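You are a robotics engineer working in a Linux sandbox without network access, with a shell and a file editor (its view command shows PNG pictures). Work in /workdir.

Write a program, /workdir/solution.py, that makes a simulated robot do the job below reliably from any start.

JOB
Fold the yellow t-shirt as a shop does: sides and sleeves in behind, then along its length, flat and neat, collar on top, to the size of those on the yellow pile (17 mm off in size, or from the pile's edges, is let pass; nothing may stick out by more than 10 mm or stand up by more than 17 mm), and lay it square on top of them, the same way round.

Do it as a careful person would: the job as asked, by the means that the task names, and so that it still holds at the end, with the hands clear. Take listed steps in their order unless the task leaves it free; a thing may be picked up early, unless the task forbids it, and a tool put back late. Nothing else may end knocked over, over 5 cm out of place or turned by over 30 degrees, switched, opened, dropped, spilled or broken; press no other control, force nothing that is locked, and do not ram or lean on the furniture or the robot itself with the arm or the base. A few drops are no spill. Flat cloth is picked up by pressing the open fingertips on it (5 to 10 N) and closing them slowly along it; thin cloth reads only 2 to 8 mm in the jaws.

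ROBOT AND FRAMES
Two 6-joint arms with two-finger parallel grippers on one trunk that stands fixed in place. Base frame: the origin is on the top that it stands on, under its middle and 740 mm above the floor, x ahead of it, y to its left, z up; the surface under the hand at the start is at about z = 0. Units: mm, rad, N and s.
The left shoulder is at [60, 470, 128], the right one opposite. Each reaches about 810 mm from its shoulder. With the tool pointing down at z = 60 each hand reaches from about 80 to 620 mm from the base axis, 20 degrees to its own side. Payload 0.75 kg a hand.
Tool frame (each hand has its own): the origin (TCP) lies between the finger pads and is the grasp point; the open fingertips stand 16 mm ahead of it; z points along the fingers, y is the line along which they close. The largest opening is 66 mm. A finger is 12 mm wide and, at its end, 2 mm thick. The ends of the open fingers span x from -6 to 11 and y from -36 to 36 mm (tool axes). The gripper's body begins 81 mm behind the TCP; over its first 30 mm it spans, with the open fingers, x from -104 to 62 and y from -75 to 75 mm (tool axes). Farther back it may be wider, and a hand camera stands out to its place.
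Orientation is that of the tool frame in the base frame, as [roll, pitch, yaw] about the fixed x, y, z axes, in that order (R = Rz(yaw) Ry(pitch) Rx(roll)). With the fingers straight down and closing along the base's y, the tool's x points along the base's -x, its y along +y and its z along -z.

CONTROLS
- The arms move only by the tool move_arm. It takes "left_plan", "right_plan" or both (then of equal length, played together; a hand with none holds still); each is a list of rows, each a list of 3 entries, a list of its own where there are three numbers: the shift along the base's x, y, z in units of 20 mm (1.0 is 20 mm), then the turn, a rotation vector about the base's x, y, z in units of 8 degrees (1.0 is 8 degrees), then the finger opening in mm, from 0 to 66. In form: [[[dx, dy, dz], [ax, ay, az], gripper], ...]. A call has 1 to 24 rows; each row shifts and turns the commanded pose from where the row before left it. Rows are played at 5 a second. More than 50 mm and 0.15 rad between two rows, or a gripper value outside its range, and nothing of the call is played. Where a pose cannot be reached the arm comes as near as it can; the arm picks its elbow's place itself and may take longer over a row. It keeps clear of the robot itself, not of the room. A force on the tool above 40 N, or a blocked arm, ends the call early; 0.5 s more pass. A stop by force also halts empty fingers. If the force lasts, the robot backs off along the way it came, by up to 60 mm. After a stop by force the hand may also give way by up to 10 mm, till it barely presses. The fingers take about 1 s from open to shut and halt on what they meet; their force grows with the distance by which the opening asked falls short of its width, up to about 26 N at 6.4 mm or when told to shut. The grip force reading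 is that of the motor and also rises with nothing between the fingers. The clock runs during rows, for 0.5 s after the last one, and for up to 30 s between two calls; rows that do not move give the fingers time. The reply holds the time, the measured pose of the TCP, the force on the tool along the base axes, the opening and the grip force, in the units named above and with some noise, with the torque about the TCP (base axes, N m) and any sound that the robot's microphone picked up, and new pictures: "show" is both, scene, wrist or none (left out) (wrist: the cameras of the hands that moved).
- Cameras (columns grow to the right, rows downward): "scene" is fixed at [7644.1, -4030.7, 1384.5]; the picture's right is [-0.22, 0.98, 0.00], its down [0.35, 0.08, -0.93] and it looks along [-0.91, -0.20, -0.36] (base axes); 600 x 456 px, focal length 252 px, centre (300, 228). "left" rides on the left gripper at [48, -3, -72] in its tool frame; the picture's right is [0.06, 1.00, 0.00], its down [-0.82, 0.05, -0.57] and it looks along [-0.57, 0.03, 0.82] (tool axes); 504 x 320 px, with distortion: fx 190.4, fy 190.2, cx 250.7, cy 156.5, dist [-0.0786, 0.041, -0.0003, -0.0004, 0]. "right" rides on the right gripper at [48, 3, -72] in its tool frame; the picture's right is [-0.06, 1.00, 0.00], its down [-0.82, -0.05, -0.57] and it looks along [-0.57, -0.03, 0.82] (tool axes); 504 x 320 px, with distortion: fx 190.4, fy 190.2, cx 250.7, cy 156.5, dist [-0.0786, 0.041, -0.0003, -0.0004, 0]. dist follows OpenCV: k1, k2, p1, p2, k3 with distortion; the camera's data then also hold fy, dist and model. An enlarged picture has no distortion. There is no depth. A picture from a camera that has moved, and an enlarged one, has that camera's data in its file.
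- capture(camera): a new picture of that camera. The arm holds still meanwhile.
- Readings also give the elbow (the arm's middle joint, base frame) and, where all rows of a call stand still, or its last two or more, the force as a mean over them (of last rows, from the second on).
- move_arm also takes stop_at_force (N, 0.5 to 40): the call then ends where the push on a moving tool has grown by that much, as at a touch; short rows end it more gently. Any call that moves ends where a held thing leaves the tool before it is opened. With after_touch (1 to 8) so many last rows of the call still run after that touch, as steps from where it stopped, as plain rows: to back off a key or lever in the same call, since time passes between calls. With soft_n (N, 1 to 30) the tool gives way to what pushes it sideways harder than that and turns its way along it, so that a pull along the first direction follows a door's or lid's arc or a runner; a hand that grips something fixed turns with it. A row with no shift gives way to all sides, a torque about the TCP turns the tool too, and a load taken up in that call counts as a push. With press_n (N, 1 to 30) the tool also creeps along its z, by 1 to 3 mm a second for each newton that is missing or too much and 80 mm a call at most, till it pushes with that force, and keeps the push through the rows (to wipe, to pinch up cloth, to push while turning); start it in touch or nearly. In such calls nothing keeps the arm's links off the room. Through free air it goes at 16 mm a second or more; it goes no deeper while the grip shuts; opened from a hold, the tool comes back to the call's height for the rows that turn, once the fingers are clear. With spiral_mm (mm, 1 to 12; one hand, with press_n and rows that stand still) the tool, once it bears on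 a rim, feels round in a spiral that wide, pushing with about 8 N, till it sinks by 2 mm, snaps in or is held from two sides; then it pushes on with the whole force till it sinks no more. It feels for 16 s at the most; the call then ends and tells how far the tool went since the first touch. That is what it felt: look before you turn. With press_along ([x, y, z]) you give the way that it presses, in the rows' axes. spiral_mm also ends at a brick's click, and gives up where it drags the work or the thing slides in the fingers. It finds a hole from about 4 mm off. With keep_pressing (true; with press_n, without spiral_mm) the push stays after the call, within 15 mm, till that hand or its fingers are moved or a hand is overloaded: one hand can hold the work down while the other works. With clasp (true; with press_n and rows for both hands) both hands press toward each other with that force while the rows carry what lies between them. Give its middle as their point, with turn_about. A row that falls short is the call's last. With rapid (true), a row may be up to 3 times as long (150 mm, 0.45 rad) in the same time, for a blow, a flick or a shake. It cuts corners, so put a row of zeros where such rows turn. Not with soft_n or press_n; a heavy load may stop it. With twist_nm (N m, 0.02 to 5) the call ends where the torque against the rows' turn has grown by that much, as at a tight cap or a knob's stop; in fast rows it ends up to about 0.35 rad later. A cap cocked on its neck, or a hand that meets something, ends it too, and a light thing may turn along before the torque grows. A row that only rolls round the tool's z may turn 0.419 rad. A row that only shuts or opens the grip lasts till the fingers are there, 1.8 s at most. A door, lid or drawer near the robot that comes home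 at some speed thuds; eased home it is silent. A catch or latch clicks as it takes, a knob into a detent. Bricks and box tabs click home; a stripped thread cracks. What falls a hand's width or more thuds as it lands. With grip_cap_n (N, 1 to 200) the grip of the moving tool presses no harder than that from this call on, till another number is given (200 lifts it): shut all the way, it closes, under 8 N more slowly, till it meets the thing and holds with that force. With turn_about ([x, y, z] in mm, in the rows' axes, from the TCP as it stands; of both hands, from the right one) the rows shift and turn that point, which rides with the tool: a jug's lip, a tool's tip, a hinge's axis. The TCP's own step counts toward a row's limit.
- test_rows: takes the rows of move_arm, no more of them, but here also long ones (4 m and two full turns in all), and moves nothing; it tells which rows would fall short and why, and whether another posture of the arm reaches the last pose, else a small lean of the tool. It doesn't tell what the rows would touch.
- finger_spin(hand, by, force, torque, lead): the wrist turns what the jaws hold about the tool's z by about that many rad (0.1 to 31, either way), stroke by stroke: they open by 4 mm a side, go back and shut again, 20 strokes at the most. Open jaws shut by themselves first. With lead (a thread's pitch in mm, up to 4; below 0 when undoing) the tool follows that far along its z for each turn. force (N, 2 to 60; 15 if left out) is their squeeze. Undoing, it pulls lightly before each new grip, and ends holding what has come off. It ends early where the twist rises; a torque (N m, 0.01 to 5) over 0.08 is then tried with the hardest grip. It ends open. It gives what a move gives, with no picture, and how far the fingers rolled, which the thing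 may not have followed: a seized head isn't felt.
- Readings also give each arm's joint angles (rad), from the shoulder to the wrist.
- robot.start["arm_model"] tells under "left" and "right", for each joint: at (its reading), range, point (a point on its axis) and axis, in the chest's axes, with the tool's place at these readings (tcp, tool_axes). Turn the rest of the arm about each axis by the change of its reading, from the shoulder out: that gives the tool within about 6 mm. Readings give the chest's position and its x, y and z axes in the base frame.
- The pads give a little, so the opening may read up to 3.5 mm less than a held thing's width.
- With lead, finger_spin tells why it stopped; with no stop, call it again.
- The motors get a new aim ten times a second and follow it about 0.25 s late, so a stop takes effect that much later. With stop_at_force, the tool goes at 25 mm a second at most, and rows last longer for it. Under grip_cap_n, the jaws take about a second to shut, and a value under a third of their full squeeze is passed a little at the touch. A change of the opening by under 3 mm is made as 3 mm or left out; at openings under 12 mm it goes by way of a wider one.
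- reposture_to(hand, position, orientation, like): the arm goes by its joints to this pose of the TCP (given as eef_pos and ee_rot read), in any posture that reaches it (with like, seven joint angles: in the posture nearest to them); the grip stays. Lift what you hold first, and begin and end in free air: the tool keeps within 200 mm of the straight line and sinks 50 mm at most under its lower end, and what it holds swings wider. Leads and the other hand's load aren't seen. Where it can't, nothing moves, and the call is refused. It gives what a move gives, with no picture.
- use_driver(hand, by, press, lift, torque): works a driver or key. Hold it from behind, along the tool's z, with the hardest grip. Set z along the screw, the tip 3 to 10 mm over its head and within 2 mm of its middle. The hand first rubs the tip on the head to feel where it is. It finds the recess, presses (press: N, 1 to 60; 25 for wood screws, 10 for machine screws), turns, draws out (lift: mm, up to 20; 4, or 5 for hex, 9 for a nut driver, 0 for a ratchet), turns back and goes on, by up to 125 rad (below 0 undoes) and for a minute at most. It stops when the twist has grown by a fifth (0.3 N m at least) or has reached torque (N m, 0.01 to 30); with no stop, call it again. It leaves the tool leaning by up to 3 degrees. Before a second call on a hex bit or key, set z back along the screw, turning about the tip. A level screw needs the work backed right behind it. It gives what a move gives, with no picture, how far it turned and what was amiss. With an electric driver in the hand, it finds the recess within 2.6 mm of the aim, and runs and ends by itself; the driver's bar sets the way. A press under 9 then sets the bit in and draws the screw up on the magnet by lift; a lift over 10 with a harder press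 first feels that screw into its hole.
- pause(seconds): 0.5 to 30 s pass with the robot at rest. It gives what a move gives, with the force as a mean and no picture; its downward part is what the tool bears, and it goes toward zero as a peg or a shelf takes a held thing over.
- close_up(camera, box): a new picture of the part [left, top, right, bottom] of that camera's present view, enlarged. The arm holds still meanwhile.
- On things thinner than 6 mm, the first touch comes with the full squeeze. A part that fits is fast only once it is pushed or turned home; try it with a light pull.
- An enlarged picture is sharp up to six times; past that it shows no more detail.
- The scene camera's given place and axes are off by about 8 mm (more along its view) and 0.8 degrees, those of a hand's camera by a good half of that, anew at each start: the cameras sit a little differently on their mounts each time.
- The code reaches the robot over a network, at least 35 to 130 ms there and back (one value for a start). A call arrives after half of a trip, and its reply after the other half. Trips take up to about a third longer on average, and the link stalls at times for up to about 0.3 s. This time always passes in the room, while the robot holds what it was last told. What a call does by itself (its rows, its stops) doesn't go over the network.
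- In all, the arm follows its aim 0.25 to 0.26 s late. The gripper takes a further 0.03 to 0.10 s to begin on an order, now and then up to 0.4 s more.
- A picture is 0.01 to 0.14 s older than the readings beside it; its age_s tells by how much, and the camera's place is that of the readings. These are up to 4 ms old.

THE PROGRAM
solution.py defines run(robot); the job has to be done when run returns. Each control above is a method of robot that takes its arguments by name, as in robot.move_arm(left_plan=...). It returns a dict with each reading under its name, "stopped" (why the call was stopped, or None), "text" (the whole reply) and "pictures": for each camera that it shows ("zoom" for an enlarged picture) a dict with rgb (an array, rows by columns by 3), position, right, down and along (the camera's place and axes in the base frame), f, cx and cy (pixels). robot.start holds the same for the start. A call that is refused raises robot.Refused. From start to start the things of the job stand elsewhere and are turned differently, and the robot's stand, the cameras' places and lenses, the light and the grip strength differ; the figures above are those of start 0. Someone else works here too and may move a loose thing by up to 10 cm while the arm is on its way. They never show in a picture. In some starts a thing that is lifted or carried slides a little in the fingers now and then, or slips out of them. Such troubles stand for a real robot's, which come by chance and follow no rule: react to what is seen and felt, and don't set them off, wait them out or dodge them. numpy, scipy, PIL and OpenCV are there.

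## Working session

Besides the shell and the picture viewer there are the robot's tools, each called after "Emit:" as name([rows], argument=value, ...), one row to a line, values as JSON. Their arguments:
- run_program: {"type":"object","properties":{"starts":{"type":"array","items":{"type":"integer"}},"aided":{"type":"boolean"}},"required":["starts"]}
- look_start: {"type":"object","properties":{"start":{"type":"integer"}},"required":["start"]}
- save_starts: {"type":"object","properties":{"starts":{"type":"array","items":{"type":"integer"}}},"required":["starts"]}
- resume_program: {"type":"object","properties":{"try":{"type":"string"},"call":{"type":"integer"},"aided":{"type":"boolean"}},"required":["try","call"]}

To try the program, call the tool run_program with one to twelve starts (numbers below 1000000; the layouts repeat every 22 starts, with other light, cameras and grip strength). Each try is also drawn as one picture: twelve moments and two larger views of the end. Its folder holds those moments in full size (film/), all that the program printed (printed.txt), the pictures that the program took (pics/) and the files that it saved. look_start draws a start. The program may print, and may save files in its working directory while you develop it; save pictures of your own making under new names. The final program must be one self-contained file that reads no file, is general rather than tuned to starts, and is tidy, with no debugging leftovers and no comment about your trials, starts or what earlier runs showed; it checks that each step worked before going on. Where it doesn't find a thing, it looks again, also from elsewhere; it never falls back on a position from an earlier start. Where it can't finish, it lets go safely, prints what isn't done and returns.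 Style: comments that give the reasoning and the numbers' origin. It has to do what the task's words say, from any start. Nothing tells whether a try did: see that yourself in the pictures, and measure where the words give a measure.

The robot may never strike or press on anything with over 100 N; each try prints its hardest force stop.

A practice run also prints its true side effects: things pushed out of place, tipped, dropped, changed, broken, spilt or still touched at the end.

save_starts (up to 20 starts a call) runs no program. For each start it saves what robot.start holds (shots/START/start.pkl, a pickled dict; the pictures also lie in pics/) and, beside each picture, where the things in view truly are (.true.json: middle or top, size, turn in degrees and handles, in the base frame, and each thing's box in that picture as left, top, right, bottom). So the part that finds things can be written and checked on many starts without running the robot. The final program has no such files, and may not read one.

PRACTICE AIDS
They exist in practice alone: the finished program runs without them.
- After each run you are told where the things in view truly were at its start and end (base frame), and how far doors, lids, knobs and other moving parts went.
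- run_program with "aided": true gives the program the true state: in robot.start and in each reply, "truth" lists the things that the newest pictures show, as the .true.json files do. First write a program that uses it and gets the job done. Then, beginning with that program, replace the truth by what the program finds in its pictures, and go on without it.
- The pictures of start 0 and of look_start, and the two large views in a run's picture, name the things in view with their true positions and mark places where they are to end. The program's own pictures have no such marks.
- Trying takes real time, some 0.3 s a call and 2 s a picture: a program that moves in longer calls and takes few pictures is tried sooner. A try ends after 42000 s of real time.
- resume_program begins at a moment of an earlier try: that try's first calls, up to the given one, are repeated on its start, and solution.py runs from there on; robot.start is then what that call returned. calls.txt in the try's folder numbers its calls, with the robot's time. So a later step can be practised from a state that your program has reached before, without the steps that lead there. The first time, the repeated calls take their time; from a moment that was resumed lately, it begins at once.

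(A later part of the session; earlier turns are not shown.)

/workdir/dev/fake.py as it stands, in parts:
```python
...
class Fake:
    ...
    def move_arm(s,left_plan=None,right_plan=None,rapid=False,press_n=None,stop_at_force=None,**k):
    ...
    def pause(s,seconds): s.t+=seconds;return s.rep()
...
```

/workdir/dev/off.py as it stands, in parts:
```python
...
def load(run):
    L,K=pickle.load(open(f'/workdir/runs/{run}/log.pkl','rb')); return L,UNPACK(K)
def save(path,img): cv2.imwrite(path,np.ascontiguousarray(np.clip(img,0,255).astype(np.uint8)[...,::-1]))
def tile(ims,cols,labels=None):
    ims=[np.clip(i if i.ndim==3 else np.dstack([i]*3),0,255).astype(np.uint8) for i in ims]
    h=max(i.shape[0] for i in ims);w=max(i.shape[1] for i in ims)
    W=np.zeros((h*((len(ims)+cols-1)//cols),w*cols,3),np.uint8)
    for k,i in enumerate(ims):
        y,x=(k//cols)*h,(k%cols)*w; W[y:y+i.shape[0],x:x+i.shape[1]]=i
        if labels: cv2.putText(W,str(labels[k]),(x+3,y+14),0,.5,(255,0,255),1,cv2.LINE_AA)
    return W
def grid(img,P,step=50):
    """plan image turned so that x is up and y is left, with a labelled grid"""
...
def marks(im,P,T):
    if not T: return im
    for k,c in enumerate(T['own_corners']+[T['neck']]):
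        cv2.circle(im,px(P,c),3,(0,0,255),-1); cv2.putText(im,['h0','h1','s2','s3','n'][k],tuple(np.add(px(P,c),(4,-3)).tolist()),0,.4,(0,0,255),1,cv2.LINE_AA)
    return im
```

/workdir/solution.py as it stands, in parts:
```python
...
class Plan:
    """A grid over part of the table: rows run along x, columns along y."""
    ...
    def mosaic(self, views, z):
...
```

```bash
cd /workdir/dev; cat p2_see.py lib1.py e7.py k13.py off.py
```

```text
# ---------------------------------------------------------------------------
# Seeing the table.  Hand pictures are laid onto a level plane, which gives a
# plan view in millimetres.
# ---------------------------------------------------------------------------
class Plan:
    """A grid over part of the table: rows run along x, columns along y."""

    def __init__(self, centre, half, cell):
        self.cell = cell
        self.origin = np.asarray(centre[:2], float) - half
        self.shape = tuple((2 * np.broadcast_to(half, 2) / cell).astype(int) + 1)
        self.xy = self.origin + cell * np.stack(np.mgrid[:self.shape[0], :self.shape[1]], -1)

    def lay(self, view, z):
        """A view's colours on the plane at height z, and how well each cell is seen."""
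        points = np.dstack([self.xy, np.broadcast_to(z, self.shape)])
        pixels = view.project(points)
        if not hasattr(view, "room"):
            free = cv2.copyMakeBorder(view.free().astype(np.uint8), 1, 1, 1, 1, cv2.BORDER_CONSTANT)
            view.room = np.minimum(cv2.distanceTransform(free, cv2.DIST_L2, 3)[1:-1, 1:-1] / 12, 1)
        colour = cv2.remap(view.rgb, pixels, None, cv2.INTER_CUBIC).astype(np.float32) * view.gain
        ray = view.camera()[0] - points
        far = np.linalg.norm(ray, axis=2)
        sharp = np.minimum(view.k[0, 0] / far * self.cell, 1)
        return colour, cv2.remap(view.room, pixels, None, cv2.INTER_LINEAR) * (ray[..., 2] / far) ** 2 * sharp

    def mosaic(self, views, z):
        total, weight = np.zeros(self.shape + (3,)), np.zeros(self.shape)
        for view in views:
            colour, w = self.lay(view, z)
            w = w.astype(float) ** 8      # nearly a choice of the best view, but without seams
            total += colour * w[..., None]
            weight += w
        return (total / np.maximum(weight, 1e-30)[..., None]).astype(np.float32), weight > 1e-14


def balance(view):
    """The gains that make the grey table top read 200 in each colour."""
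    spots = np.stack(np.mgrid[-300:501:12, -420:421:12, 0:1], -1).reshape(-1, 3)
    u, v = view.project(spots).round().astype(int).T
    inside = (u >= 0) & (u < view.rgb.shape[1]) & (v >= 0) & (v < view.rgb.shape[0])
    u, v = u[inside], v[inside]
    colours = view.rgb[v, u][view.free()[v, u]].astype(float)
    colours = colours[colours.min(1) > 0.68 * colours.max(1)]
    if len(colours) < 20:
        return np.full(3, 200 / np.percentile(view.rgb, 90), np.float32)
    bright = colours.sum(1)
    return (200 / np.median(colours[bright > 0.8 * np.percentile(bright, 85)], axis=0)).astype(np.float32)


def yellow(colour):
    """Shirt cloth: far less blue than the wooden table or the brown tape, and nearly as green as red."""
    r, g, b = np.moveaxis(colour + 1e-3, -1, 0)
    return (b < 0.42 * r) & (g > 0.66 * r) & (g < 1.05 * r) & (r > 25)


class Lookouts:
    """Safe poses from which the hand cameras look down on the table."""

    def __init__(self, arms):
        self.arms, self.poses = arms, {}
        for hand, sign in zip(HANDS, (1, -1)):
            found = []
            for height, out, swing, yaw, lean in itertools.product(
                    (330, 410, 490), range(120, 500, 60), range(-170, 30, 16), (-70, -35, 0, 35, 70), (-12, 0, 12, 24)):
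                eye = at(SHOULDER[hand][:2] + out * towards(sign * rad(swing)), height)
                r = tool(sign * rad(swing + yaw), rad(lean))
                p = eye - r @ [48, 0, -72]      # where the camera rides on the hand
                # Things as tall as 265 mm stand beyond 400 mm; the other hand keeps to its own side.
                if sign * p[1] > 60 and (abs(p[0]) < 380 or p[2] > 320) and reachable(hand, p, r):
                    q = inverse(hand, p, r)
                    if pole_gap(hand, q) > 40:
                        found.append((q, eye, r))
            self.poses[hand] = [np.array(x) for x in zip(*found)]

    def quality(self, hand, spots):
        """How well each pose shows each spot: best from straight above and near."""
        _, eye, r = self.poses[hand]
        ray = spots[None] - eye[:, None]
        v = ray @ r
        # Clear of the fingers and inside the picture: from 3 degrees short of the fingers' direction
        # to 24 beyond it, and 42 degrees to each side.
        beyond = np.degrees(np.arctan2(-v[..., 0], v[..., 2]))
        aside = np.degrees(np.arctan2(np.abs(v[..., 1]), np.hypot(v[..., 0], v[..., 2])))
        far = np.linalg.norm(ray, axis=2)
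        return (beyond > -3) * (beyond < 24) * (aside < 42) * (ray[..., 2] / far) ** 2 * np.minimum(450 / far, 1)

    def scan(self, spots, hands=HANDS, enough=0.6, rounds=4, zoom=2):
        """Pictures that together show all the spots, chosen one after another for what they add."""
        arms = self.arms
        spots = np.c_[np.asarray(spots)[:, :2], np.zeros(len(spots))]
        qualities = {h: np.minimum(self.quality(h, spots), enough) for h in hands}
        have, views = np.zeros(len(spots)), []
        for _ in range(rounds):
            goals = {}
            for hand in sorted(hands, key=lambda h: -np.maximum(qualities[h] - have, 0).mean(1).max()):
                joints = self.poses[hand][0]
                gain = np.maximum(qualities[hand] - have, 0).mean(1)
                worth = gain / (1 + 0.12 * np.abs(joints - arms.joints(hand)).max(1))
                for k in np.argsort(-worth)[:60]:
                    if gain[k] > 0.012 and arms.clear({**goals, hand: joints[k]}):
                        goals[hand] = joints[k]
                        have = np.maximum(have, qualities[hand][k])
                        break
            if not goals:
                break
            arms.swing(goals, rest=1)
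            for hand in goals:
                views += shoot(arms, hand, zoom)
        return views


def shoot(arms, hand, zoom=2):
    """A picture, and enlarged ones of those parts of its free half that show cloth."""
    view = arms.view(hand)
    view.gain = balance(view)
    views = [view]
    cloth = yellow(view.rgb * view.gain) & view.free()
    cloth[170:] = False
    cloth = cv2.morphologyEx(cloth.astype(np.uint8), cv2.MORPH_OPEN, np.ones((3, 3), np.uint8)) > 0
    height, width = np.array(cloth.shape) // max(zoom, 1)
    while zoom > 1 and cloth.sum() > 150 and len(views) < 7:
        rows, columns = np.nonzero(cloth)
        left = int(np.clip(columns.min() - 12, 0, cloth.shape[1] - width))
        top = int(np.clip(rows[columns < left + width].min() - 12, 0, cloth.shape[0] - height))
        views.append(arms.view(hand, (left, top, left + width, top + height)))
        views[-1].gain = view.gain
        cloth[top:top + height - 12, left:left + width - (12 if left + width < cloth.shape[1] else 0)] = False
    return views
def snap(A, name, hands=()):
    KEEP(name, [A.view(h) for h in hands])
    r = A.call("capture", camera="scene")
    if "head pan, tilt" in A.robot.start: SHOW(name, r["pictures"]["scene"]["rgb"])
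    t = TRUTH(A); KEEP(name + "_T", t)
    if t: NOTE(name, t["lies_open"], t["top_z"], t["own_corners"], t["neck"])
def give(hand, q):
    p, r, elbow, wrist = forward(hand, q)
    return sum(np.sum((p[:2] - j[:2]) ** 2) / k for j, k in ((SHOULDER[hand], 450e3), (elbow, 450e3), (wrist, 100e3)))
def approach(A, spots, opening):
    goals = {h: posture(h, *s)[0] for h, s in spots.items()}
    if not A.clear(goals, 5): NOTE("NOT CLEAR", spots)
    A.swing(goals, grips={h: opening for h in spots})
    A.spot.update({h: (np.array(s[0], float), s[1], s[2]) for h, s in spots.items()})
def press(A, hands, z, force, step=14):
    goal = {}
    for h in hands:
        p, yaw, lean = A.spot[h]
        goal[h] = (at(p, z - force * give(h, posture(h, at(p, z), yaw, lean)[0])), yaw, lean)
    A.glide(goal, step=step, learn=0)
def pinch(A, spots, opening=30, force=8, z=3, above=30, rows=5):
    """spots: hand -> (xy, yaw, lean)"""
    approach(A, {h: (at(s[0], above + 70), s[1], s[2]) for h, s in spots.items()}, opening)
    A.glide({h: (at(s[0], above), s[1], s[2]) for h, s in spots.items()}, step=24, learn=1)
    press(A, spots, z, force)
    if not A.fingers({h: 0 for h in spots}, rows): A.fingers({h: 0 for h in spots}, 1)
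    NOTE("pinched", {h: (A.tip(h).round(1).tolist(), A.width(h)) for h in spots})
def moved(A, hands, d):
    return {h: (A.spot[h][0] + d, *A.spot[h][1:]) for h in hands}
def raised(A, hands, z):
    return {h: (at(A.spot[h][0], z), *A.spot[h][1:]) for h in hands}
def release(A, hands, opening=40, force=0, z=3, up=100):
    if force: press(A, hands, z, force)
    A.fingers({h: opening for h in hands}, 3)
    A.glide(raised(A, hands, z + 30), raised(A, hands, z + up), learn=0)
    A.grip.update({h: A.grip[h] for h in hands})
def pair(centre, z, w, side, yaws, lean=0):
    """side: heading from the right hand to the left one; yaws relative to it"""
    lean = max(lean, np.clip((280 - w) / 100, 0, 1.2) * rad(30))
    return {h: (at(np.asarray(centre) + s * w / 2 * towards(side), z), side + yaws[h], lean) for h, s in zip(HANDS, (1, -1))}
def hang_lay(A, end, side, way, w, length, shake=0, drag=30, zend=12, step=42):
    end = np.asarray(end, float); d = way * towards(side - math.pi / 2)
    P = {h: A.spot[h][0] for h in HANDS}; s0 = heading(P["left"] - P["right"]); w0 = np.linalg.norm(P["left"] - P["right"])
    yaws = {h: wrap(A.spot[h][1] - s0) for h in HANDS}
    yaws = {h: np.clip(wrap(yaws[h] + side - bearing(h, end)), -.9, .9) + bearing(h, end) - side for h in HANDS}
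    mid = (P["left"] + P["right"])[:2] / 2; start = end - d * (length + drag); top = length + 45
    centre = end - d * (length + drag) / 2
    A.glide(raised(A, HANDS, 45), pair((mid + centre) / 2, top * .55, min(w, w0 + 30), s0 + wrap(side - s0) * .7, yaws, .3), pair(centre, top, w, side, yaws), step=step)
    snap(A, "hang")
    if shake:
        A.glide(*[pair(centre + d * x, top, w - 10, side, yaws) for x in (70, -70, 70, -70, 0)], step=135, turn=.4, rest=2)
    A.glide(pair(start, top, w, side, yaws), pair(start + d * 25, length - 15, w, side, yaws), pair(end - d * 45, 45, w, side, yaws), pair(end, zend, w, side, yaws), step=step, learn=0)
def see(A, L, name, lo=(60, -120), hi=(620, 440)):
    A.fingers({h: OPEN for h in HANDS})
    snap(A, name)
    views = L.scan(np.mgrid[lo[0]:hi[0]:40, lo[1]:hi[1]:40].reshape(2, -1).T, rounds=3, enough=.55)
    KEEP(name, views)
    P = Plan((340, 170), np.array([340, 340]), 2.)
    m, ok = P.mosaic(views, 3)
    mask = yellow(m) & ok & (np.hypot(*(P.xy - (229, -265)).transpose(2, 0, 1)) > 170)
    mask = cv2.morphologyEx(mask.astype(np.uint8), cv2.MORPH_OPEN, np.ones((3, 3), np.uint8))
    lab, n = ndimage.label(ndimage.binary_fill_holes(cv2.morphologyEx(mask, cv2.MORPH_CLOSE, np.ones((5, 5), np.uint8))))
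    if not n: raise Trouble("no shirt")
    mask = lab == 1 + np.argmax(np.bincount(lab.ravel())[1:])
    return P, mask
def yaw_for(h, xy, wish):
    b = bearing(h, xy)
    if posture(h, at(xy, 0), None)[1] > 0: return b
    return b + (wish - b + math.pi / 2) % math.pi - math.pi / 2
def run(robot):
    A = Arms(robot); v = VARIANT(robot)
    try:
        NOTE(v, survey(A)); L = Lookouts(A)
        pinch(A, {"left": ((108, 108), rad(-70), rad(12)), "right": ((290, 58), rad(70), rad(12))}, 30, 9, z=4, above=60)
        hang_lay(A, (150, 180), rad(85), -1, 315, 340, shake=v % 2)
        release(A, HANDS)
        P, mask = see(A, L, "one")
        pts = P.xy[mask]; side = rad(85); u = towards(side + math.pi / 2)
        c = {h: pts[np.argmax(pts @ (-u + s * .8 * towards(side)))] for h, s in zip(HANDS, (1, -1))}
        side = heading(c["left"] - c["right"]); u = towards(side + math.pi / 2)
        op, ins, rel = [(30, 24, 0), (20, 17, 0), (30, 24, 5), (20, 17, 5), (40, 24, 0), (24, 30, 5)][v // 2]
        g = {h: c[h] + ins * (u - s * towards(side)) for h, s in zip(HANDS, (1, -1))}
        NOTE("hem", c, g)
        pinch(A, {h: (g[h], yaw_for(h, g[h], side), 0) for h in HANDS}, op, 8, z=2)
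        w = np.linalg.norm(g["left"] - g["right"])
        hang_lay(A, (565, 110), rad(80), 1, w + 4, 400, shake=(v % 4 == 1), drag=20)
        release(A, HANDS, op + 10, rel, z=2)
        P, mask = see(A, L, "two")
        pts = P.xy[mask]; side = rad(80); u = towards(side + math.pi / 2); H = np.array([565, 110.])
        sh = [120, 85][v % 3 == 1]
        g = {}
        for h, s in zip(HANDS, (1, -1)):
            line = pts[np.abs((pts - H) @ towards(side) - s * sh) < 4]
            g[h] = line[np.argmax(line @ u)] - ins * u
        NOTE("shoulders", g)
        pinch(A, {h: (g[h], yaw_for(h, g[h], side) * 0 + bearing(h, g[h]), rad(15 if sh > 100 else 32)) for h in HANDS}, op, 8, z=2)
        hang_lay(A, (175, 185), rad(80), -1, np.linalg.norm(g["left"] - g["right"]) + 4, 395, shake=(v % 4 == 3), drag=20)
        release(A, HANDS, op + 10, rel, z=2)
        see(A, L, "three")
    finally:
        DUMP()
KEYS = {(264.3, 371.8): 0, (253.1, 334.1): 1, (324.2, 442.1): 2, (232.7, 348.5): 3, (352.9, 394.4): 4, (319.8, 481.3): 5, (279.4, 312.2): 6, (341.6, 355.7): 7, (260.4, 384.7): 8, (351.8, 447.1): 9, (386.1, 458.5): 10, (330.9, 454.5): 11}
def VARIANT(robot):
    p = robot.start["left_eef_pos"]
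    return KEYS[min(KEYS, key=lambda k: abs(k[0] - p[0]) + abs(k[1] - p[1]))]
# offline helpers
import sys, os, glob, json
for f in ['p0_dev.py']+sorted(glob.glob('/workdir/dev/p[1-8]_*.py')):
    exec(compile(open(os.path.join('/workdir/dev',f)).read(),f,'exec'))
np.set_printoptions(suppress=True,linewidth=200,precision=2)
class FakeRobot:
    def __init__(s,start): s.start=start
def UNPACK(x):
    if isinstance(x,list): return [UNPACK(y) for y in x]
    if isinstance(x,dict):
        if '__view__' in x:
            v=View.__new__(View); v.__dict__.update(x['__view__']); return v
        return {k:UNPACK(v) for k,v in x.items()}
    return x
def load(run):
    L,K=pickle.load(open(f'/workdir/runs/{run}/log.pkl','rb')); return L,UNPACK(K)
def save(path,img): cv2.imwrite(path,np.ascontiguousarray(np.clip(img,0,255).astype(np.uint8)[...,::-1]))
def tile(ims,cols,labels=None):
    ims=[np.clip(i if i.ndim==3 else np.dstack([i]*3),0,255).astype(np.uint8) for i in ims]
    h=max(i.shape[0] for i in ims);w=max(i.shape[1] for i in ims)
    W=np.zeros((h*((len(ims)+cols-1)//cols),w*cols,3),np.uint8)
    for k,i in enumerate(ims):
        y,x=(k//cols)*h,(k%cols)*w; W[y:y+i.shape[0],x:x+i.shape[1]]=i
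        if labels: cv2.putText(W,str(labels[k]),(x+3,y+14),0,.5,(255,0,255),1,cv2.LINE_AA)
    return W
def grid(img,P,step=50):
    """plan image turned so that x is up and y is left, with a labelled grid"""
    im=np.ascontiguousarray(np.clip(img,0,255).astype(np.uint8)[::-1,::-1]); H,W=im.shape[:2]
    x0,y0=P.origin; x1,y1=P.xy[-1,-1]
    for x in range(int(np.ceil(x0/step))*step,int(x1)+1,step):
        r=int(round((x1-x)/P.cell)); cv2.putText(im,str(x),(1,r-2),0,.35,(200,0,0),1,cv2.LINE_AA)
        for y in range(int(np.ceil(y0/step))*step,int(y1)+1,step):
            c=int(round((y1-y)/P.cell)); cv2.drawMarker(im,(c,r),(255,0,0),cv2.MARKER_CROSS,5)
    for y in range(int(np.ceil(y0/step))*step,int(y1)+1,step):
        cv2.putText(im,str(y),(int((y1-y)/P.cell)+2,H-3),0,.35,(200,0,0),1,cv2.LINE_AA)
    return im
def px(P,xy):
    x1,y1=P.xy[-1,-1]; return (int(round((y1-xy[1])/P.cell)),int(round((x1-xy[0])/P.cell)))
def marks(im,P,T):
    if not T: return im
    for k,c in enumerate(T['own_corners']+[T['neck']]):
        cv2.circle(im,px(P,c),3,(0,0,255),-1); cv2.putText(im,['h0','h1','s2','s3','n'][k],tuple(np.add(px(P,c),(4,-3)).tolist()),0,.4,(0,0,255),1,cv2.LINE_AA)
    return im
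```

```bash
cd /workdir; ls runs; ls runs/014_start211; cat runs/014_start211/log.txt | head -80; cat dev/t4.py dev/fk.py dev/fake.py; python3 -c "
import json;print(json.dumps(json.load(open('shots/13/pics/000_left.true.json'))[:6],indent=0)[:3000])" 2>/dev/null | head -150; ls shots/13 shots/13/*
```

```text
001_start0
004_start17
005_start13
006_start13
007_start0
007_start13
007_start17
007_start21
009_start0
009_start13
009_start16
009_start17
009_start57
009_start79
010_start101
010_start123
010_start13
010_start145
010_start167
010_start189
010_start211
010_start233
010_start255
010_start35
010_start57
010_start79
011_start101
011_start123
011_start13
011_start145
011_start167
011_start189
011_start211
011_start233
011_start255
011_start35
011_start57
011_start79
012_start0
012_start1
012_start10
012_start2
012_start3
012_start4
012_start5
012_start6
012_start7
012_start8
012_start9
013_start11
013_start12
013_start13
013_start14
013_start15
013_start16
013_start17
013_start18
013_start19
013_start20
013_start21
014_start101
014_start123
014_start13
014_start145
014_start167
014_start189
014_start211
014_start233
014_start255
014_start35
014_start57
014_start79
calls.txt
film
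film.png
log.pkl
log.txt
pics
printed.txt
solution.py
#1 t=1.8 wall=4 rapid |l n=6 [373.8 334.2 319.6] e=[ 0. -1. -3.] w=66.0 Fz=6.7 |r n=6 [ 361.9 -181.7  288.3] e=[ 2.  3. -0.] w=66.0 Fz=6.0
#4 t=3.8 wall=9 rapid |l n=6 [309.7 372.7 390.8] e=[2. 2. 2.] w=66.0 Fz=-9.8 |r n=6 [343.8 -58.8 320.5] e=[1. 1. 1.] w=66.0 Fz=-9.4
#7 t=5.6 wall=13 rapid |l n=5 [235.7 318.  249.1] e=[ 2. -1. -0.] w=66.0 Fz=1.4 |r n=5 [350.3  -5.4 287.9] e=[2. 1. 1.] w=66.0 Fz=-7.6
#10 t=7.8 wall=19 rapid |l n=7 [254.9 313.4 215.9] e=[ 0. -2.  0.] w=66.0 Fz=-5.0 |r n=7 [368.5 -41.9 247.8] e=[0. 2. 1.] w=66.0 Fz=-9.8
#13 t=10.0 wall=25 rapid |l n=7 [349.7 327.2 217.1] e=[-2. -2. -2.] w=66.0 Fz=5.2 |r n=7 [324.4 -58.7 231.9] e=[ 0.  2. -3.] w=66.0 Fz=7.6
#16 t=11.8 wall=29 rapid |l n=5 [358.2 179.9 288. ] e=[-2. -5. -1.] w=66.0 Fz=-7.4 |r n=5 [416.3 -58.1 350.9] e=[ 1.  2. -4.] w=66.0 Fz=6.1
#19 t=13.8 wall=34 rapid |l n=5 [341.7  56.  319.2] e=[-1. -4. -1.] w=66.0 Fz=-9.1 |r n=5 [ 384.6 -196.5  329.6] e=[ 2.  1. -1.] w=66.0 Fz=6.6
#22 t=15.8 wall=39 rapid |l n=6 [346.7   3.9 286.2] e=[-2. -2. -1.] w=66.0 Fz=-7.6 |r n=6 [ 373.8 -334.6  320.4] e=[ 1.  1. -2.] w=66.0 Fz=6.7
#25 t=17.9 wall=44 rapid |l n=7 [366.7  42.1 247.5] e=[-2. -2.  0.] w=66.0 Fz=-9.2 |r n=7 [ 308.9 -373.4  391.2] e=[ 2. -2.  2.] w=66.0 Fz=-10.1
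#28 t=19.8 wall=49 rapid |l n=5 [323.6  59.5 231.9] e=[-1. -1. -3.] w=66.0 Fz=8.0 |r n=5 [ 234.7 -319.8  248.8] e=[ 1. -1. -0.] w=66.0 Fz=6.1
#31 t=21.8 wall=54 rapid |l n=6 [414.2  56.3 348.4] e=[-1. -4. -6.] w=66.0 Fz=6.2 |r n=6 [ 255.7 -315.3  217.5] e=[ 1. -0.  2.] w=66.0 Fz=-5.0
#34 t=24.0 wall=59 rapid |l n=7 [380.8 194.5 325.3] e=[-2. -3. -6.] w=66.0 Fz=6.0 |r n=7 [ 352.9 -328.   219.4] e=[2. 1. 1.] w=66.0 Fz=5.5
cal [[-0.14 -0.08  0.29 -0.18 -1.28  1.91  0.26  0.24  0.03]
 [-1.47 -0.18  0.13  3.3   0.84  1.01 -0.26  0.85  0.02]] [[ 1.8  2.4 -3.2]
 [-5.8  0.7  2.6]] sd [[0.05 0.06 0.05 0.01 0.02 0.24]
 [0.06 0.07 0.07 0.02 0.04 0.24]] n 1437 0.2416730296984367
9 {'left': 706, 'right': 424}
#37 t=37.5 wall=142 rapid |l n=5 [108.8 108.  129.9] e=[ 1.  0. -0.] w=29.9 Fz=3.9 |r n=5 [287.9  56.4 136.4] e=[-2. -2.  6.] w=29.9 Fz=-6.3
#38 t=38.8 wall=145  |l n=3 [107.5 108.9  59.4] e=[-1.  1. -1.] w=29.9 Fz=5.8 |r n=3 [290.8  55.7  62.2] e=[ 1. -2.  2.] w=29.9 Fz=5.5
#39 t=40.4 wall=195  |l n=5 [108.1 108.    5.3] e=[0. 0. 5.] w=29.9 Fz=13.7 |r n=5 [290.2  61.1   5.2] e=[-0.  3. 10.] w=29.9 Fz=14.6
#40 t=46.8 wall=599  |l n=5 [110.  104.4   5.3] e=[ 2. -3.  5.] w=4.2 Fz=9.2 |r n=5 [289.6  62.5   3.3] e=[-1.  4.  8.] w=3.5 Fz=5.2
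pinched {'left': ([110.0, 104.4, 5.3], 4.2), 'right': ([289.6, 62.5, 3.3], 3.5)}
#41 t=50.0 wall=752 rapid |l n=13 [348.6 317.1 383.7] e=[ 1. -4. -1.] w=4.0 Fz=-14.4 |r n=13 [322.   12.8 380. ] e=[ 1.  6. -5.] w=3.5 Fz=-4.4
hang 0.18 399.0 [[403.0, 219.0, 133.0], [304.0, 85.0, 45.0], [334.0, 15.0, 304.0], [310.0, 312.0, 367.0]] [383.0, 115.0, 308.0]
#43 t=52.2 wall=837 rapid |l n=7 [347.7 311.6 384.9] e=[ 0. -4.  0.] w=4.0 Fz=12.3 |r n=7 [324.3  15.3 379.2] e=[ 3.  4. -6.] w=3.5 Fz=-9.8
#44 t=57.0 wall=1032 rapid |l n=21 [162.5 335.2  16. ] e=[-1. -2.  4.] w=4.0 Fz=-1.6 |r n=21 [134.7  24.1   9.7] e=[-2.  1. -2.] w=3.3 Fz=5.3
#45 t=64.0 wall=1346  |l n=3 [161.5 337.3  14.2] e=[-2.  0.  2.] w=40.0 Fz=-1.2 |r n=3 [135.4  22.7   7.7] e=[-1. -0. -4.] w=39.8 Fz=-4.7
#46 t=65.2 wall=1386  |l n=3 [162.6 335.5 106. ] e=[-1. -1.  3.] w=40.3 Fz=-7.9 |r n=3 [135.7  26.6  97.8] e=[-1.  4. -5.] w=39.8 Fz=-7.5
#47 t=66.5 wall=1390  |l n=1 [162.2 336.1 105.6] e=[-1. -1.  3.] w=66.0 Fz=2.9 |r n=1 [136.3  26.2  98.7] e=[-0.  3. -4.] w=66.0 Fz=0.0
one 0.67 39.0 [[414.0, 330.0, 10.0], [441.0, 53.0, 3.0], [184.0, -34.0, 16.0], [153.0, 324.0, 1.0]] [237.0, 123.0, 6.0]
#49 t=68.5 wall=1395 rapid |l n=6 [244.2 300.5 415.7] e=[ 2. -5.  2.] w=66.0 Fz=-14.2 |r n=6 [ 206.4 -124.6  429.9] e=[1. 7. 1.] w=66.0 Fz=-9.7
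#54 t=70.3 wall=1401 rapid |l n=4 [185.2 118.1 316.7] e=[-3. -4.  3.] w=66.0 Fz=-11.9 |r n=4 [356.9 -78.7 349.6] e=[1. 4. 1.] w=66.0 Fz=-14.1
#60 t=72.2 wall=1408 rapid |l n=4 [375.3 177.9 337. ] e=[-1. -8.  3.] w=66.0 Fz=-0.3
hem {'left': array([418., 330.]), 'right': array([446.,  50.])} {'left': array([396.51, 303.73]), 'right': array([419.73,  71.49])}
#64 t=74.1 wall=1414 rapid |l n=4 [394.7 299.  100.6] e=[-2. -5.  1.] w=40.0 Fz=-0.3 |r n=4 [416.1  73.5  98.6] e=[-4.  2. -1.] w=39.8 Fz=-4.5
#65 t=75.3 wall=1416  |l n=3 [393.3 302.9  30.5] e=[-3. -1.  1.] w=40.0 Fz=5.5 |r n=3 [419.   74.7  33.2] e=[-1.  3.  3.] w=39.8 Fz=4.0
#66 t=76.6 wall=1451  |l n=3 [398.9 304.8   1.7] e=[2. 1. 3.] w=40.0 Fz=13.1 |r n=3 [422.3  73.5   3.1] e=[ 2.  2. 11.] w=39.8 Fz=8.4
#67 t=79.2 wall=1573  |l n=5 [398.9 302.4   1.5] e=[ 2. -1.  3.] w=3.3 Fz=8.9 |r n=5 [423.1  73.7   2.9] e=[ 3.  2. 11.] w=3.5 Fz=17.5
pinched {'left': ([398.9, 302.4, 1.5], 3.3), 'right': ([423.1, 73.7, 2.9], 3.5)}
#68 t=82.3 wall=1705 rapid |l n=12 [382.2 259.8 447.6] e=[ 3. -3.  2.] w=3.1 Fz=13.6 |r n=12 [340.9  32.8 434.4] e=[  3.   4. -10.] w=3.3 Fz=18.3
hang 0.14 462.0 [[383.0, 279.0, 445.0], [349.0, 33.0, 419.0], [317.0, -17.0, 106.0], [351.0, 264.0, 115.0]] [362.0, 156.0, 57.0]
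#70 t=84.5 wall=1767 rapid |l n=7 [386.  257.6 448.7] e=[ 8. -1.  4.] w=3.1 Fz=-15.9 |r n=7 [343.6  38.2 430.5] e=[  5.   4. -14.] w=3.3 Fz=8.1
#71 t=89.0 wall=1931 rapid |l n=20 [585.5 226.2   9.7] e=[-0. -1. -2.] w=3.1 Fz=-0.8 |r n=20 [543.9  -8.8   7.6] e=[-0. -2. -4.] w=3.3 Fz=0.4
#72 t=90.6 wall=1987  |l n=3 [587.5 227.5  10.9] e=[ 2.  1. -1.] w=50.2 Fz=-6.1 |r n=3 [545.9  -8.3   6.1] e=[ 2. -1. -6.] w=49.7 Fz=-2.4
#73 t=91.8 wall=2017  |l n=3 [589.9 226.9 100.3] e=[ 4. -0. -2.] w=50.2 Fz=-7.1 |r n=3 [542.7  -8.9  84.9] e=[ -1.  -2. -17.] w=49.7 Fz=-7.2
#74 t=93.1 wall=2019  |l n=1 [588.5 227.7  97.5] e=[ 3.  1. -4.] w=66.0 Fz=2.5 |r n=1 [543.3  -6.7  89.6] e=[ -1.   0. -12.] w=65.8 Fz=1.5
two 0.87 30.0 [[601.0, 243.0, 9.0], [553.0, -24.0, 1.0], [263.0, 0.0, 1.0], [264.0, 286.0, 16.0]] [182.0, 167.0, 2.0]
#76 t=95.4 wall=2024 rapid |l n=7 [312.2 305.5 412.2] e=[ 5. -2. -2.] w=66.0 Fz=-5.9 |r n=7 [ 206.6 -128.8  424.9] e=[ 2.  3. -4.] w=65.8 Fz=13.5
#81 t=97.5 wall=2030 rapid |l n=5 [294.7 337.7 316.6] e=[ 5. -2.  3.] w=66.0 Fz=10.2 |r n=5 [278.7 -66.1 237.4] e=[-1.  0. -5.] w=65.8 Fz=6.4
shoulders {'left': array([257.64, 285.83]), 'right': array([203.64,  55.83])}
#86 t=99.3 wall=2036 rapid |l n=3 [263.2 286.6 103.6] e=[6. 1. 4.] w=40.0 Fz=0.5 |r n=3 [205.6  53.7  92.9] e=[ 2. -2. -7.] w=39.8 Fz=5.0
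#87 t=100.5 wall=2038  |l n=3 [258.8 285.9  32.8] e=[ 1. -0.  3.] w=40.0 Fz=7.1 |r n=3 [205.6  54.1  23.9] e=[ 2. -1. -6.] w=39.8 Fz=4.5
#88 t=101.7 wall=2062  |l n=3 [260.8 283.7   4.6] e=[ 3. -2.  5.] w=39.8 Fz=23.2 |r n=3 [202.8  57.6   1.4] e=[-1.  2.  7.] w=39.8 Fz=10.6
#89 t=108.7 wall=2334  |l n=5 [261.6 282.2   4.8] e=[ 4. -3.  5.] w=7.5 Fz=21.4 |r n=5 [206.2  57.4   1.5] e=[2. 1. 7.] w=3.3 Fz=8.4
pinched {'left': ([261.6, 282.2, 4.8], 7.5), 'right': ([206.2, 57.4, 1.5], 3.3)}
#90 t=112.1 wall=2442 rapid |l n=14 [403.1 264.3 437.8] e=[ 3. -3. -2.] w=3.3 Fz=1.5 |r n=14 [359.8  35.9 439.2] e=[ 1.  5. -1.] w=3.3 Fz=17.6
hang 0.16 456.0 [[454.0, 272.0, 81.0], [401.0, 66.0, 74.0], [335.0, 18.0, 327.0], [402.0, 262.0, 446.0]] [342.0, 145.0, 432.0]
#92 t=117.6 wall=2555 rapid |l n=24 [198.7 304.6  10.9] e=[ 3.  1. -1.] w=3.3 Fz=-1.8 |r n=24 [152.8  67.8  13.3] e=[-1.  1.  1.] w=3.3 Fz=5.3
#93 t=119.2 wall=2577  |l n=3 [194.7 305.6  10.2] e=[-1.  2. -2.] w=50.2 Fz=-4.7 |r n=3 [152.5  66.5  11.1] e=[-2. -0. -1.] w=49.7 Fz=4.4
#94 t=120.4 wall=2589 rapid |l n=3 [197.6 302.7 101.5] e=[ 2. -1. -0.] w=50.2 Fz=-9.4 |r n=3 [152.6  66.8 101.6] e=[-2.  0. -0.] w=49.7 Fz=-7.6
#95 t=122.1 wall=2591  |l n=1 [195.8 301.5 103. ] e=[-0. -2.  1.] w=66.0 Fz=-2.6 |r n=1 [152.6  67.3 103.8] e=[-2.  1.  2.] w=65.8 Fz=-6.1
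three 0.9 25.0 [[561.0, 267.0, 10.0], [512.0, -15.0, 10.0], [193.0, 22.0, 1.0], [198.0, 307.0, 10.0]] [128.0, 186.0, 2.0]
#97 t=123.9 wall=2595 rapid |l n=5 [158.9 301.1 430.4] e=[ 4. -3.  1.] w=66.0 Fz=-12.8 |r n=5 [293.8 -93.9 349.2] e=[1. 3. 0.] w=65.8 Fz=-7.2
#102 t=125.7 wall=2600 rapid |l n=4 [107.6 209.3 318.9] e=[ 2. -4. -3.] w=66.0 Fz=6.1 |r n=4 [279.3 -65.5 246.2] e=[-1.  0.  4.] w=65.8 Fz=-12.1
#108 t=127.6 wall=2605 rapid |l n=4 [385.  257.6 333.4] e=[-0. -2. -1.] w=66.0 Fz=-11.5
from off import *
R=sys.argv[1]; keys=sys.argv[2].split(',')
S=[int(x) for x in sys.argv[3].split(',')] if len(sys.argv)>3 else (13,35,57,79,101,123,145,167,189,211,233,255)
ims=[];lab=[]
for s in S:
    L,K=load(f'{R}_start{s}')
    for key in keys:
        P=Plan((350,165),np.array([290,290]),1.85)
        m=P.mosaic(K[key],3)[0] if K.get(key) else np.zeros(P.shape+(3,))
        ims.append(marks(grid(m,P,100),P,K.get(key+'_T'))); lab.append(f'{s} {key}')
save('/tmp/a.png',tile(ims,6,lab))
from fake import *
L,K=load('011_start167'); P=Plan((340,170),np.array([340,340]),2.); m,ok=P.mosaic(K['scan'],3)
dry(sys.argv[1],int(sys.argv[2]),(P,m))
# kinematic stand-in for dry runs: no physics, pictures of a plain table with an optional plan-view texture
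from off import *
import off
class Fake:
    class Refused(Exception): pass
    def __init__(s,start=13):
        s.start=pickle.load(open(f'/workdir/shots/{start}/start.pkl','rb')); s.t=0; s.rows=0
        s.start['truth']=json.load(open(f'/workdir/shots/{start}/pics/000_scene.true.json'))['things']
        s.P={h:(np.array(s.start[h+'_eef_pos']),Rotation.from_euler('xyz',s.start[h+'_ee_rot']).as_matrix()) for h in HANDS}
        s.g={h:66. for h in HANDS}; s.seat={}; s.tex=None
        for h in HANDS:
            p=s.start['pictures'][h]; P,R=s.P[h]
            s.seat[h]=(R.T@(p['position']-P),R.T@np.array([p['right'],p['down'],p['along']]).T)
    def rep(s,**k):
        r=dict(stopped=None,text='',time_s=round(s.t,1),pictures={},truth=s.start['truth'])
        for h in HANDS:
            r[h+'_eef_pos']=s.P[h][0].tolist();r[h+'_ee_rot']=Rotation.from_matrix(s.P[h][1]).as_euler('xyz').tolist()
            r[h+'_width']=max(s.g[h],4);r[h+'_wrist_force']=[0,0,0];r[h+'_grasp_force']=0
            r[h+'_joint angles']=np.insert(inverse(h,*s.P[h])*([-1,1,1,-1,1,-1] if h=='left' else 1),2,0)
        r.update(k);return r
    def move_arm(s,left_plan=None,right_plan=None,rapid=False,press_n=None,stop_at_force=None,**k):
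        pl={h:p for h,p in zip(HANDS,(left_plan,right_plan)) if p}
        n={len(p) for p in pl.values()};assert len(n)==1;n=n.pop();assert 1<=n<=24
        assert not(rapid and press_n)
        for i in range(n):
            for h,p in pl.items():
                d,a,g=p[i];m=3 if rapid else 1
                assert np.linalg.norm(d)*20<=50*m and np.linalg.norm(a)*rad(8)<=.15*m and 0<=g<=66,p[i]
                s.P[h]=(s.P[h][0]+np.array(d)*20,rot(np.array(a)*rad(8))@s.P[h][1]);s.g[h]=g
                q=inverse(h,*s.P[h])
                if not(np.all(q>Q_MIN-[.07,.06,.2,.1,.2,.1]) and np.all(q<Q_MAX+.07)): print('FAKE unreachable',h,q,s.P[h][0],'call',len(off._LOG)+1)
                if pole_gap(h,q)<0: print('FAKE pole',h,s.P[h][0],'call',len(off._LOG)+1)
            if arm_gap({h:inverse(h,*s.P[h]) for h in HANDS})<0: print('FAKE arms',[s.P[h][0] for h in HANDS],'call',len(off._LOG)+1)
        if press_n:
            for h in pl: p,r=s.P[h]; s.P[h]=(at(p,16*-r[2,2]+2),r)
        s.t+=n*.2+.6;return s.rep()
    def pause(s,seconds): s.t+=seconds;return s.rep()
    def pic(s,h,box=None):
        if h=='scene': return s.start['pictures'][h]
        p=dict(s.start['pictures'][h]);P,R=s.P[h];p['position']=P+R@s.seat[h][0];M=R@s.seat[h][1];p['right'],p['down'],p['along']=M.T
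        p['dist']=np.zeros(5);p['fy']=p['f']
        if box: z=504/(box[2]-box[0]);p['f']=p['fy']=p['f']*z;p['cx']=(p['cx']-box[0])*z;p['cy']=(p['cy']-box[1])*z
        p['rgb']=np.full((320,504,3),170,np.uint8)
        if s.tex is not None:
            v,u=np.mgrid[:320,:504];d=np.dstack([(u+.5-p['cx'])/p['f'],(v+.5-p['cy'])/p['f'],np.ones(u.shape)])@M.T
            xy=p['position'][:2]+d[...,:2]*(p['position'][2]/np.maximum(-d[...,2:],1e-3))
            pl,img=s.tex;ij=((xy-pl.origin)/pl.cell).astype(np.float32)
            p['rgb']=cv2.remap(np.clip(img*.85,0,255).astype(np.uint8),ij[...,1],ij[...,0],cv2.INTER_LINEAR,borderValue=(170,170,170))
        return p
    def capture(s,camera): return s.rep(pictures={camera:s.pic(camera)})
    def close_up(s,camera,box): return s.rep(pictures={'zoom':s.pic(camera,box)})
def dry(exp,start=13,tex=None):
    os.makedirs('/tmp/dry',exist_ok=True);os.chdir('/tmp/dry')
    exec(compile(open('/workdir/dev/'+exp).read(),exp,'exec'),off.__dict__)
    F=Fake(start);F.tex=tex;off.run(F);print('sim time',F.t)
if __name__=='__main__': dry(sys.argv[1],int(sys.argv[2]) if len(sys.argv)>2 else 13)
shots/13/start.pkl

shots/13:
pics
start.pkl

shots/13/pics:
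000_left.json
000_left.png
000_left.true.json
000_right.json
000_right.png
000_right.true.json
000_scene.json
000_scene.png
000_scene.true.json
```

```bash
cd /workdir/dev; python3 t4.py 014 one,two 211,57,35,79 2>&1 | tail -3
```

```text
(no output)
```

View /tmp/a.png

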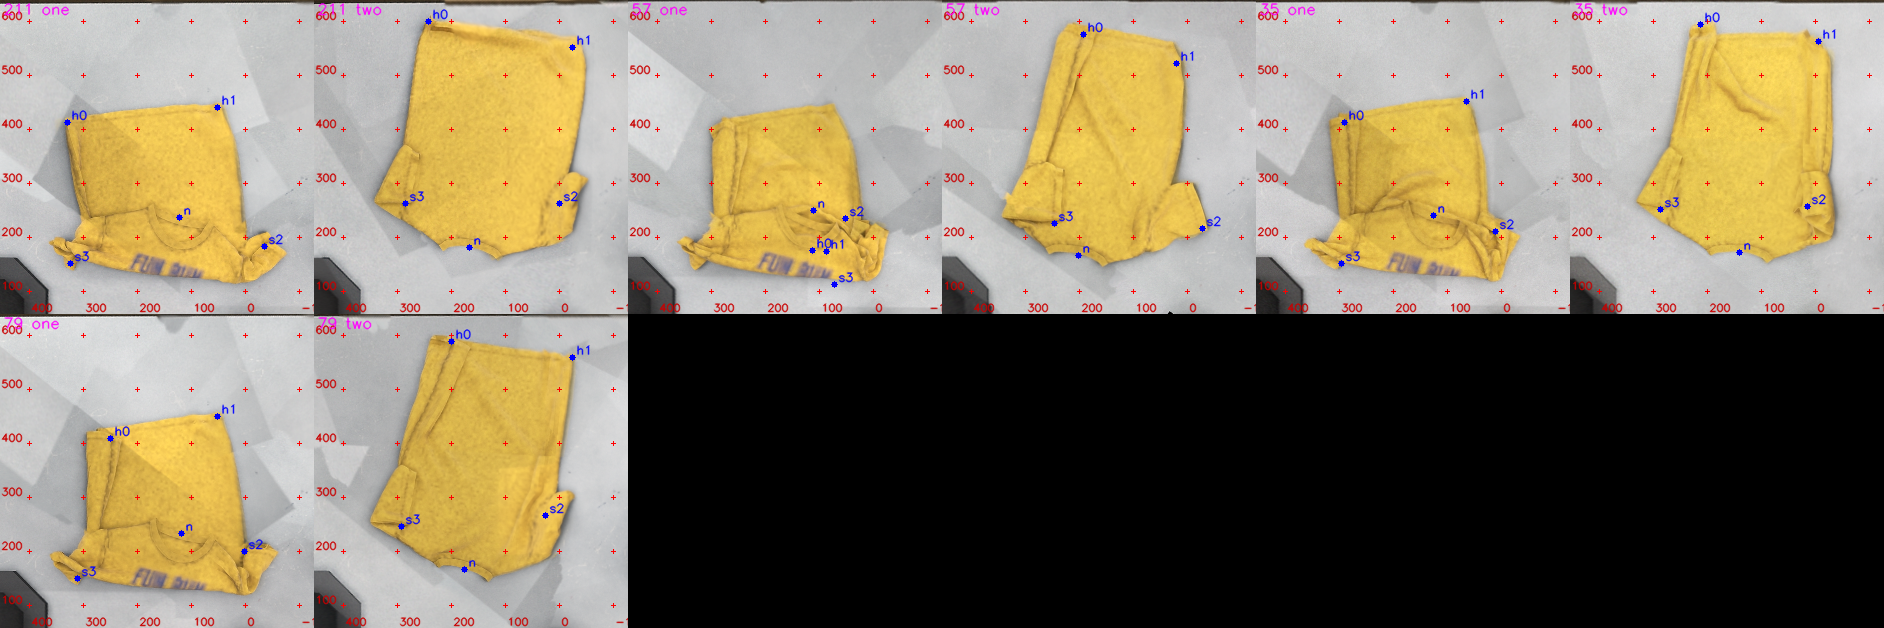

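View /workdir/runs/014_start211/film.png

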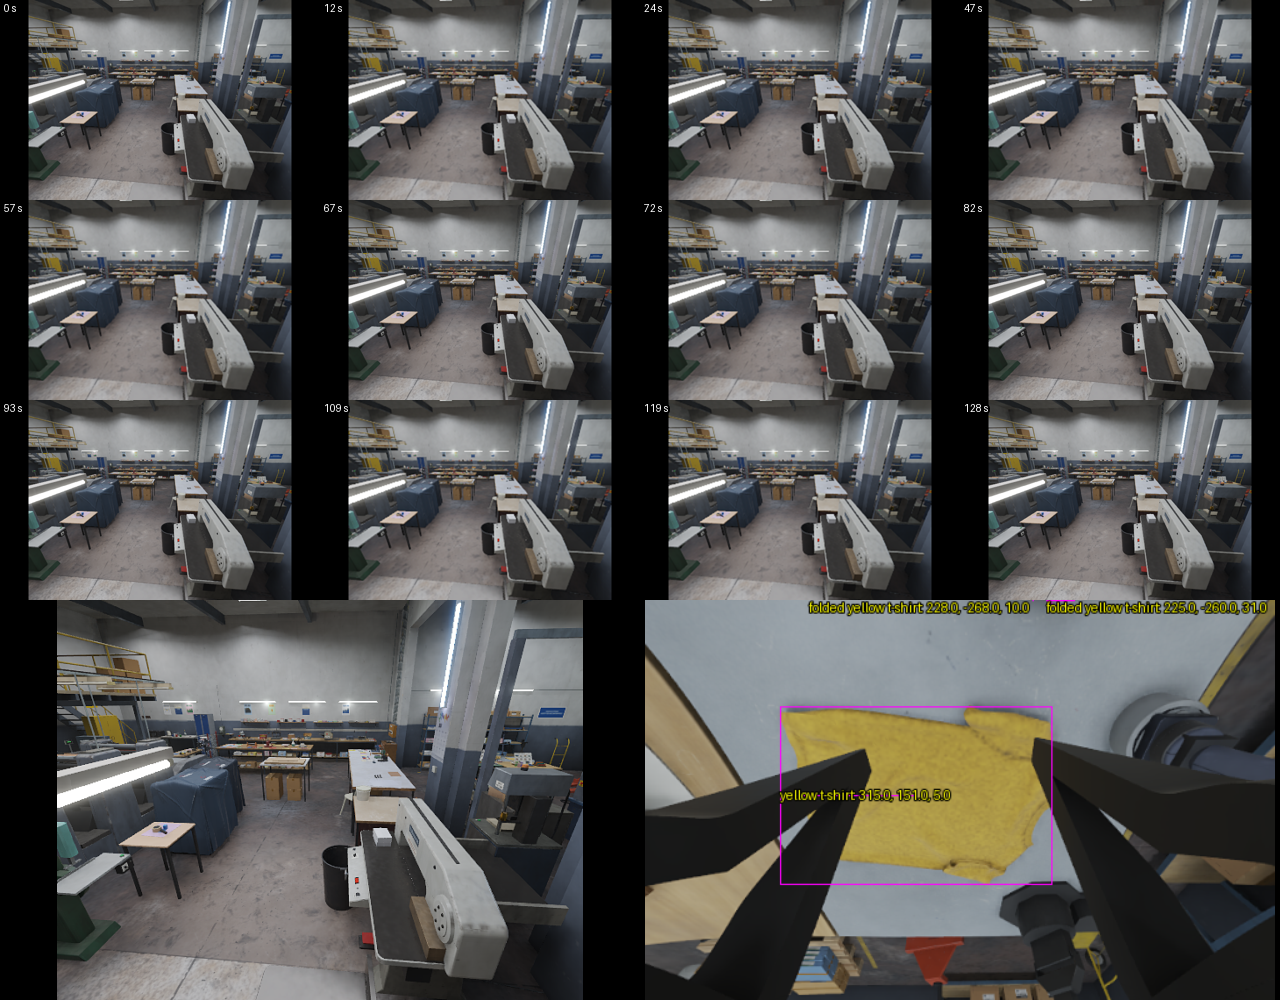

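```bash
cd /workdir; python3 -c "
import json
for t in json.load(open('shots/13/pics/000_scene.true.json'))['things']: print(json.dumps(t)[:900])"; cat runs/014_start211/printed.txt | head -30
```

```text
{"name": "yellow t-shirt", "centre": [195.0, 89.0, 24.0], "corners": [[156.0, 204.0, 27.0], [76.0, 139.0, 12.0], [214.0, -17.0, 11.0], [309.0, 60.0, 1.0]], "top_z": 68.0, "own_corners": [[177.0, 113.0, 1.0], [174.0, 88.0, 1.0], [235.0, 52.0, 1.0], [114.0, 73.0, 7.0]], "lies_open": 0.24, "neck": [251.0, 112.0, 10.0], "box": [230, 190, 319, 270]}
{"name": "tape roll", "centre": [531.0, -497.0, 24.0], "size": [110.0, 110.0, 48.0], "yaw": -90.0, "tilt": 0, "foot_top_z": [0.0, 48.0], "box": [462, 119, 510, 159]}
{"name": "folded yellow t-shirt", "centre": [229.0, -265.0, 52.0], "size": [189.0, 229.0, 21.0], "yaw": -118.0, "tilt": 0, "foot_top_z": [42.0, 62.0], "box": [373, 177, 468, 271]}
{"name": "folded yellow t-shirt", "centre": [225.0, -260.0, 31.0], "size": [189.0, 229.0, 21.0], "yaw": -117.0, "tilt": 0, "foot_top_z": [18.0, 43.0], "box": [370, 184, 436, 275]}
{"name": "folded yellow t-shirt", "centre": [228.0, -268.0, 10.0], "size": [189.0, 229.0, 21.0], "yaw": -120.0, "tilt": 0, "foot_top_z": [-2.0, 22.0], "box": [374, 245, 432, 277]}
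{"name": "forme leaflet", "centre": [552.0, -788.0, 133.0], "size": [420.0, 193.0, 265.0], "yaw": 0.0, "tilt": 0, "foot_top_z": [0.0, 265.0], "box": [530, 84, 600, 205]}
{"name": "card box", "centre": [761.0, -476.0, 18.0], "size": [94.0, 58.0, 36.0], "yaw": 98.0, "tilt": 0, "foot_top_z": [0.0, 36.0], "box": [446, 76, 484, 99]}
```

```bash
cd /workdir/dev; cat > e8.py <<'E'
def run(robot):
    g=66.
    for rapid in (False,True):
      for d,a in ((0,0),(.3,0),(.6,0),(1.1,0),(2.1,0),(4,0),(0,.3),(0,.6),(0,1.2),(0,2.5)):
        t0=robot.pause(seconds=0.5)["time_s"]
        g=66.-g
        r=robot.move_arm(left_plan=[[[0,0,d/20*(1 if g else -1)],[0,0,a/8*(1 if g else -1)],g]],**({"rapid":True} if rapid else {}))
        print(rapid,d,a,g,round(r["time_s"]-t0,2),r["left_width"])
    # one hand moves, the other only shuts
    t0=robot.pause(seconds=0.5)["time_s"]
    r=robot.move_arm(left_plan=[[[0,0,0],[0,0,0],0]],right_plan=[[[0,0,.3],[0,0,0],66]]); print('other',round(r["time_s"]-t0,2),r["left_width"])
    t0=robot.pause(seconds=0.5)["time_s"]
    r=robot.move_arm(left_plan=[[[0,0,.3],[0,0,0],66]]+[[[0,0,0],[0,0,0],66]]*2); print('then still',round(r["time_s"]-t0,2),r["left_width"])
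    t0=robot.pause(seconds=0.5)["time_s"]
    r=robot.move_arm(left_plan=[[[0,0,.3],[0,0,0],66]]*10); print('10 rows',round(r["time_s"]-t0,2),r["left_width"])
E
cp e8.py ../solution.py
cat > t9.py <<'E'
from off import *
ims=[];lab=[]
for s,key in [(211,'three'),(211,'two'),(57,'two'),(13,'two'),(101,'two'),(145,'two')]:
    L,K=load(f'014_start{s}')
    P=Plan((365,160),np.array([270,240]),.8)
    m=P.mosaic(K[key],4)[0]
    m=(m-100)*1.7+60
    ims.append(marks(grid(m,P,50),P,K.get(key+'_T'))); lab.append(f'{s} {key}')
save('/tmp/a.png',tile(ims,3,lab))
E
python3 t9.py
```

```text
(no output)
```

Emit:
run_program(starts=[13], aided=true)

```text
start 13: the program ran to its end; ended at 58 s after 46 calls; force stops 0; side effects: none; picture: runs/015_start13/film.png
truly, at the start (base frame, mm): yellow t-shirt middle [195.0, 89.0, 24.0], its own corners (two of the hem, then the upper outer ends) [[177.0, 113.0, 1.0], [174.0, 88.0, 1.0], [235.0, 52.0, 1.0], [114.0, 73.0, 7.0]], the middle of its top edge [251.0, 112.0, 10.0], 24% lying open; tape roll middle [531.0, -497.0, 24.0], turned -90.0 degrees; folded yellow t-shirt middle [229.0, -265.0, 52.0], turned -118.0 degrees; folded yellow t-shirt middle [225.0, -260.0, 31.0], turned -117.0 degrees; folded yellow t-shirt middle [228.0, -268.0, 10.0], turned -120.0 degrees; forme leaflet middle [552.0, -788.0, 133.0], turned 0.0 degrees; card box middle [761.0, -476.0, 18.0], turned 98.0 degrees
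truly, at the end (base frame, mm): yellow t-shirt middle [195.0, 89.0, 24.0], its own corners (two of the hem, then the upper outer ends) [[177.0, 113.0, 1.0], [174.0, 88.0, 1.0], [235.0, 52.0, 1.0], [114.0, 73.0, 7.0]], the middle of its top edge [251.0, 112.0, 10.0], 24% lying open; tape roll middle [531.0, -497.0, 24.0], turned -90.0 degrees; folded yellow t-shirt middle [229.0, -265.0, 52.0], turned -118.0 degrees; folded yellow t-shirt middle [225.0, -260.0, 31.0], turned -117.0 degrees; folded yellow t-shirt middle [228.0, -268.0, 10.0], turned -120.0 degrees; forme leaflet middle [552.0, -788.0, 133.0], turned 0.0 degrees; card box middle [761.0, -476.0, 18.0], turned 98.0 degrees
False 0 0 0.0 1.5 0.0
False 0.3 0 66.0 1.6 65.9
False 0.6 0 0.0 1.8 0.0
False 1.1 0 66.0 0.8 46.1
False 2.1 0 0.0 1.3 0.0
False 4 0 66.0 1.3 65.9
False 0 0.3 0.0 1.3 0.0
False 0 0.6 66.0 1.2 45.1
False 0 1.2 0.0 1.5 0.0
False 0 2.5 66.0 1.7 60.5
True 0 0 0.0 1.6 0.0
True 0.3 0 66.0 2.0 65.9
True 0.6 0 0.0 1.8 0.0
True 1.1 0 66.0 1.3 65.5
True 2.1 0 0.0 1.2 0.0
True 4 0 66.0 0.8 45.1
True 0 0.3 0.0 1.3 0.0
True 0 0.6 66.0 1.3 65.5
True 0 1.2 0.0 1.3 0.0
True 0 2.5 66.0 1.7 65.9
other 1.3 0.0
then still 1.1 65.9
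10 rows 2.6 65.9
```

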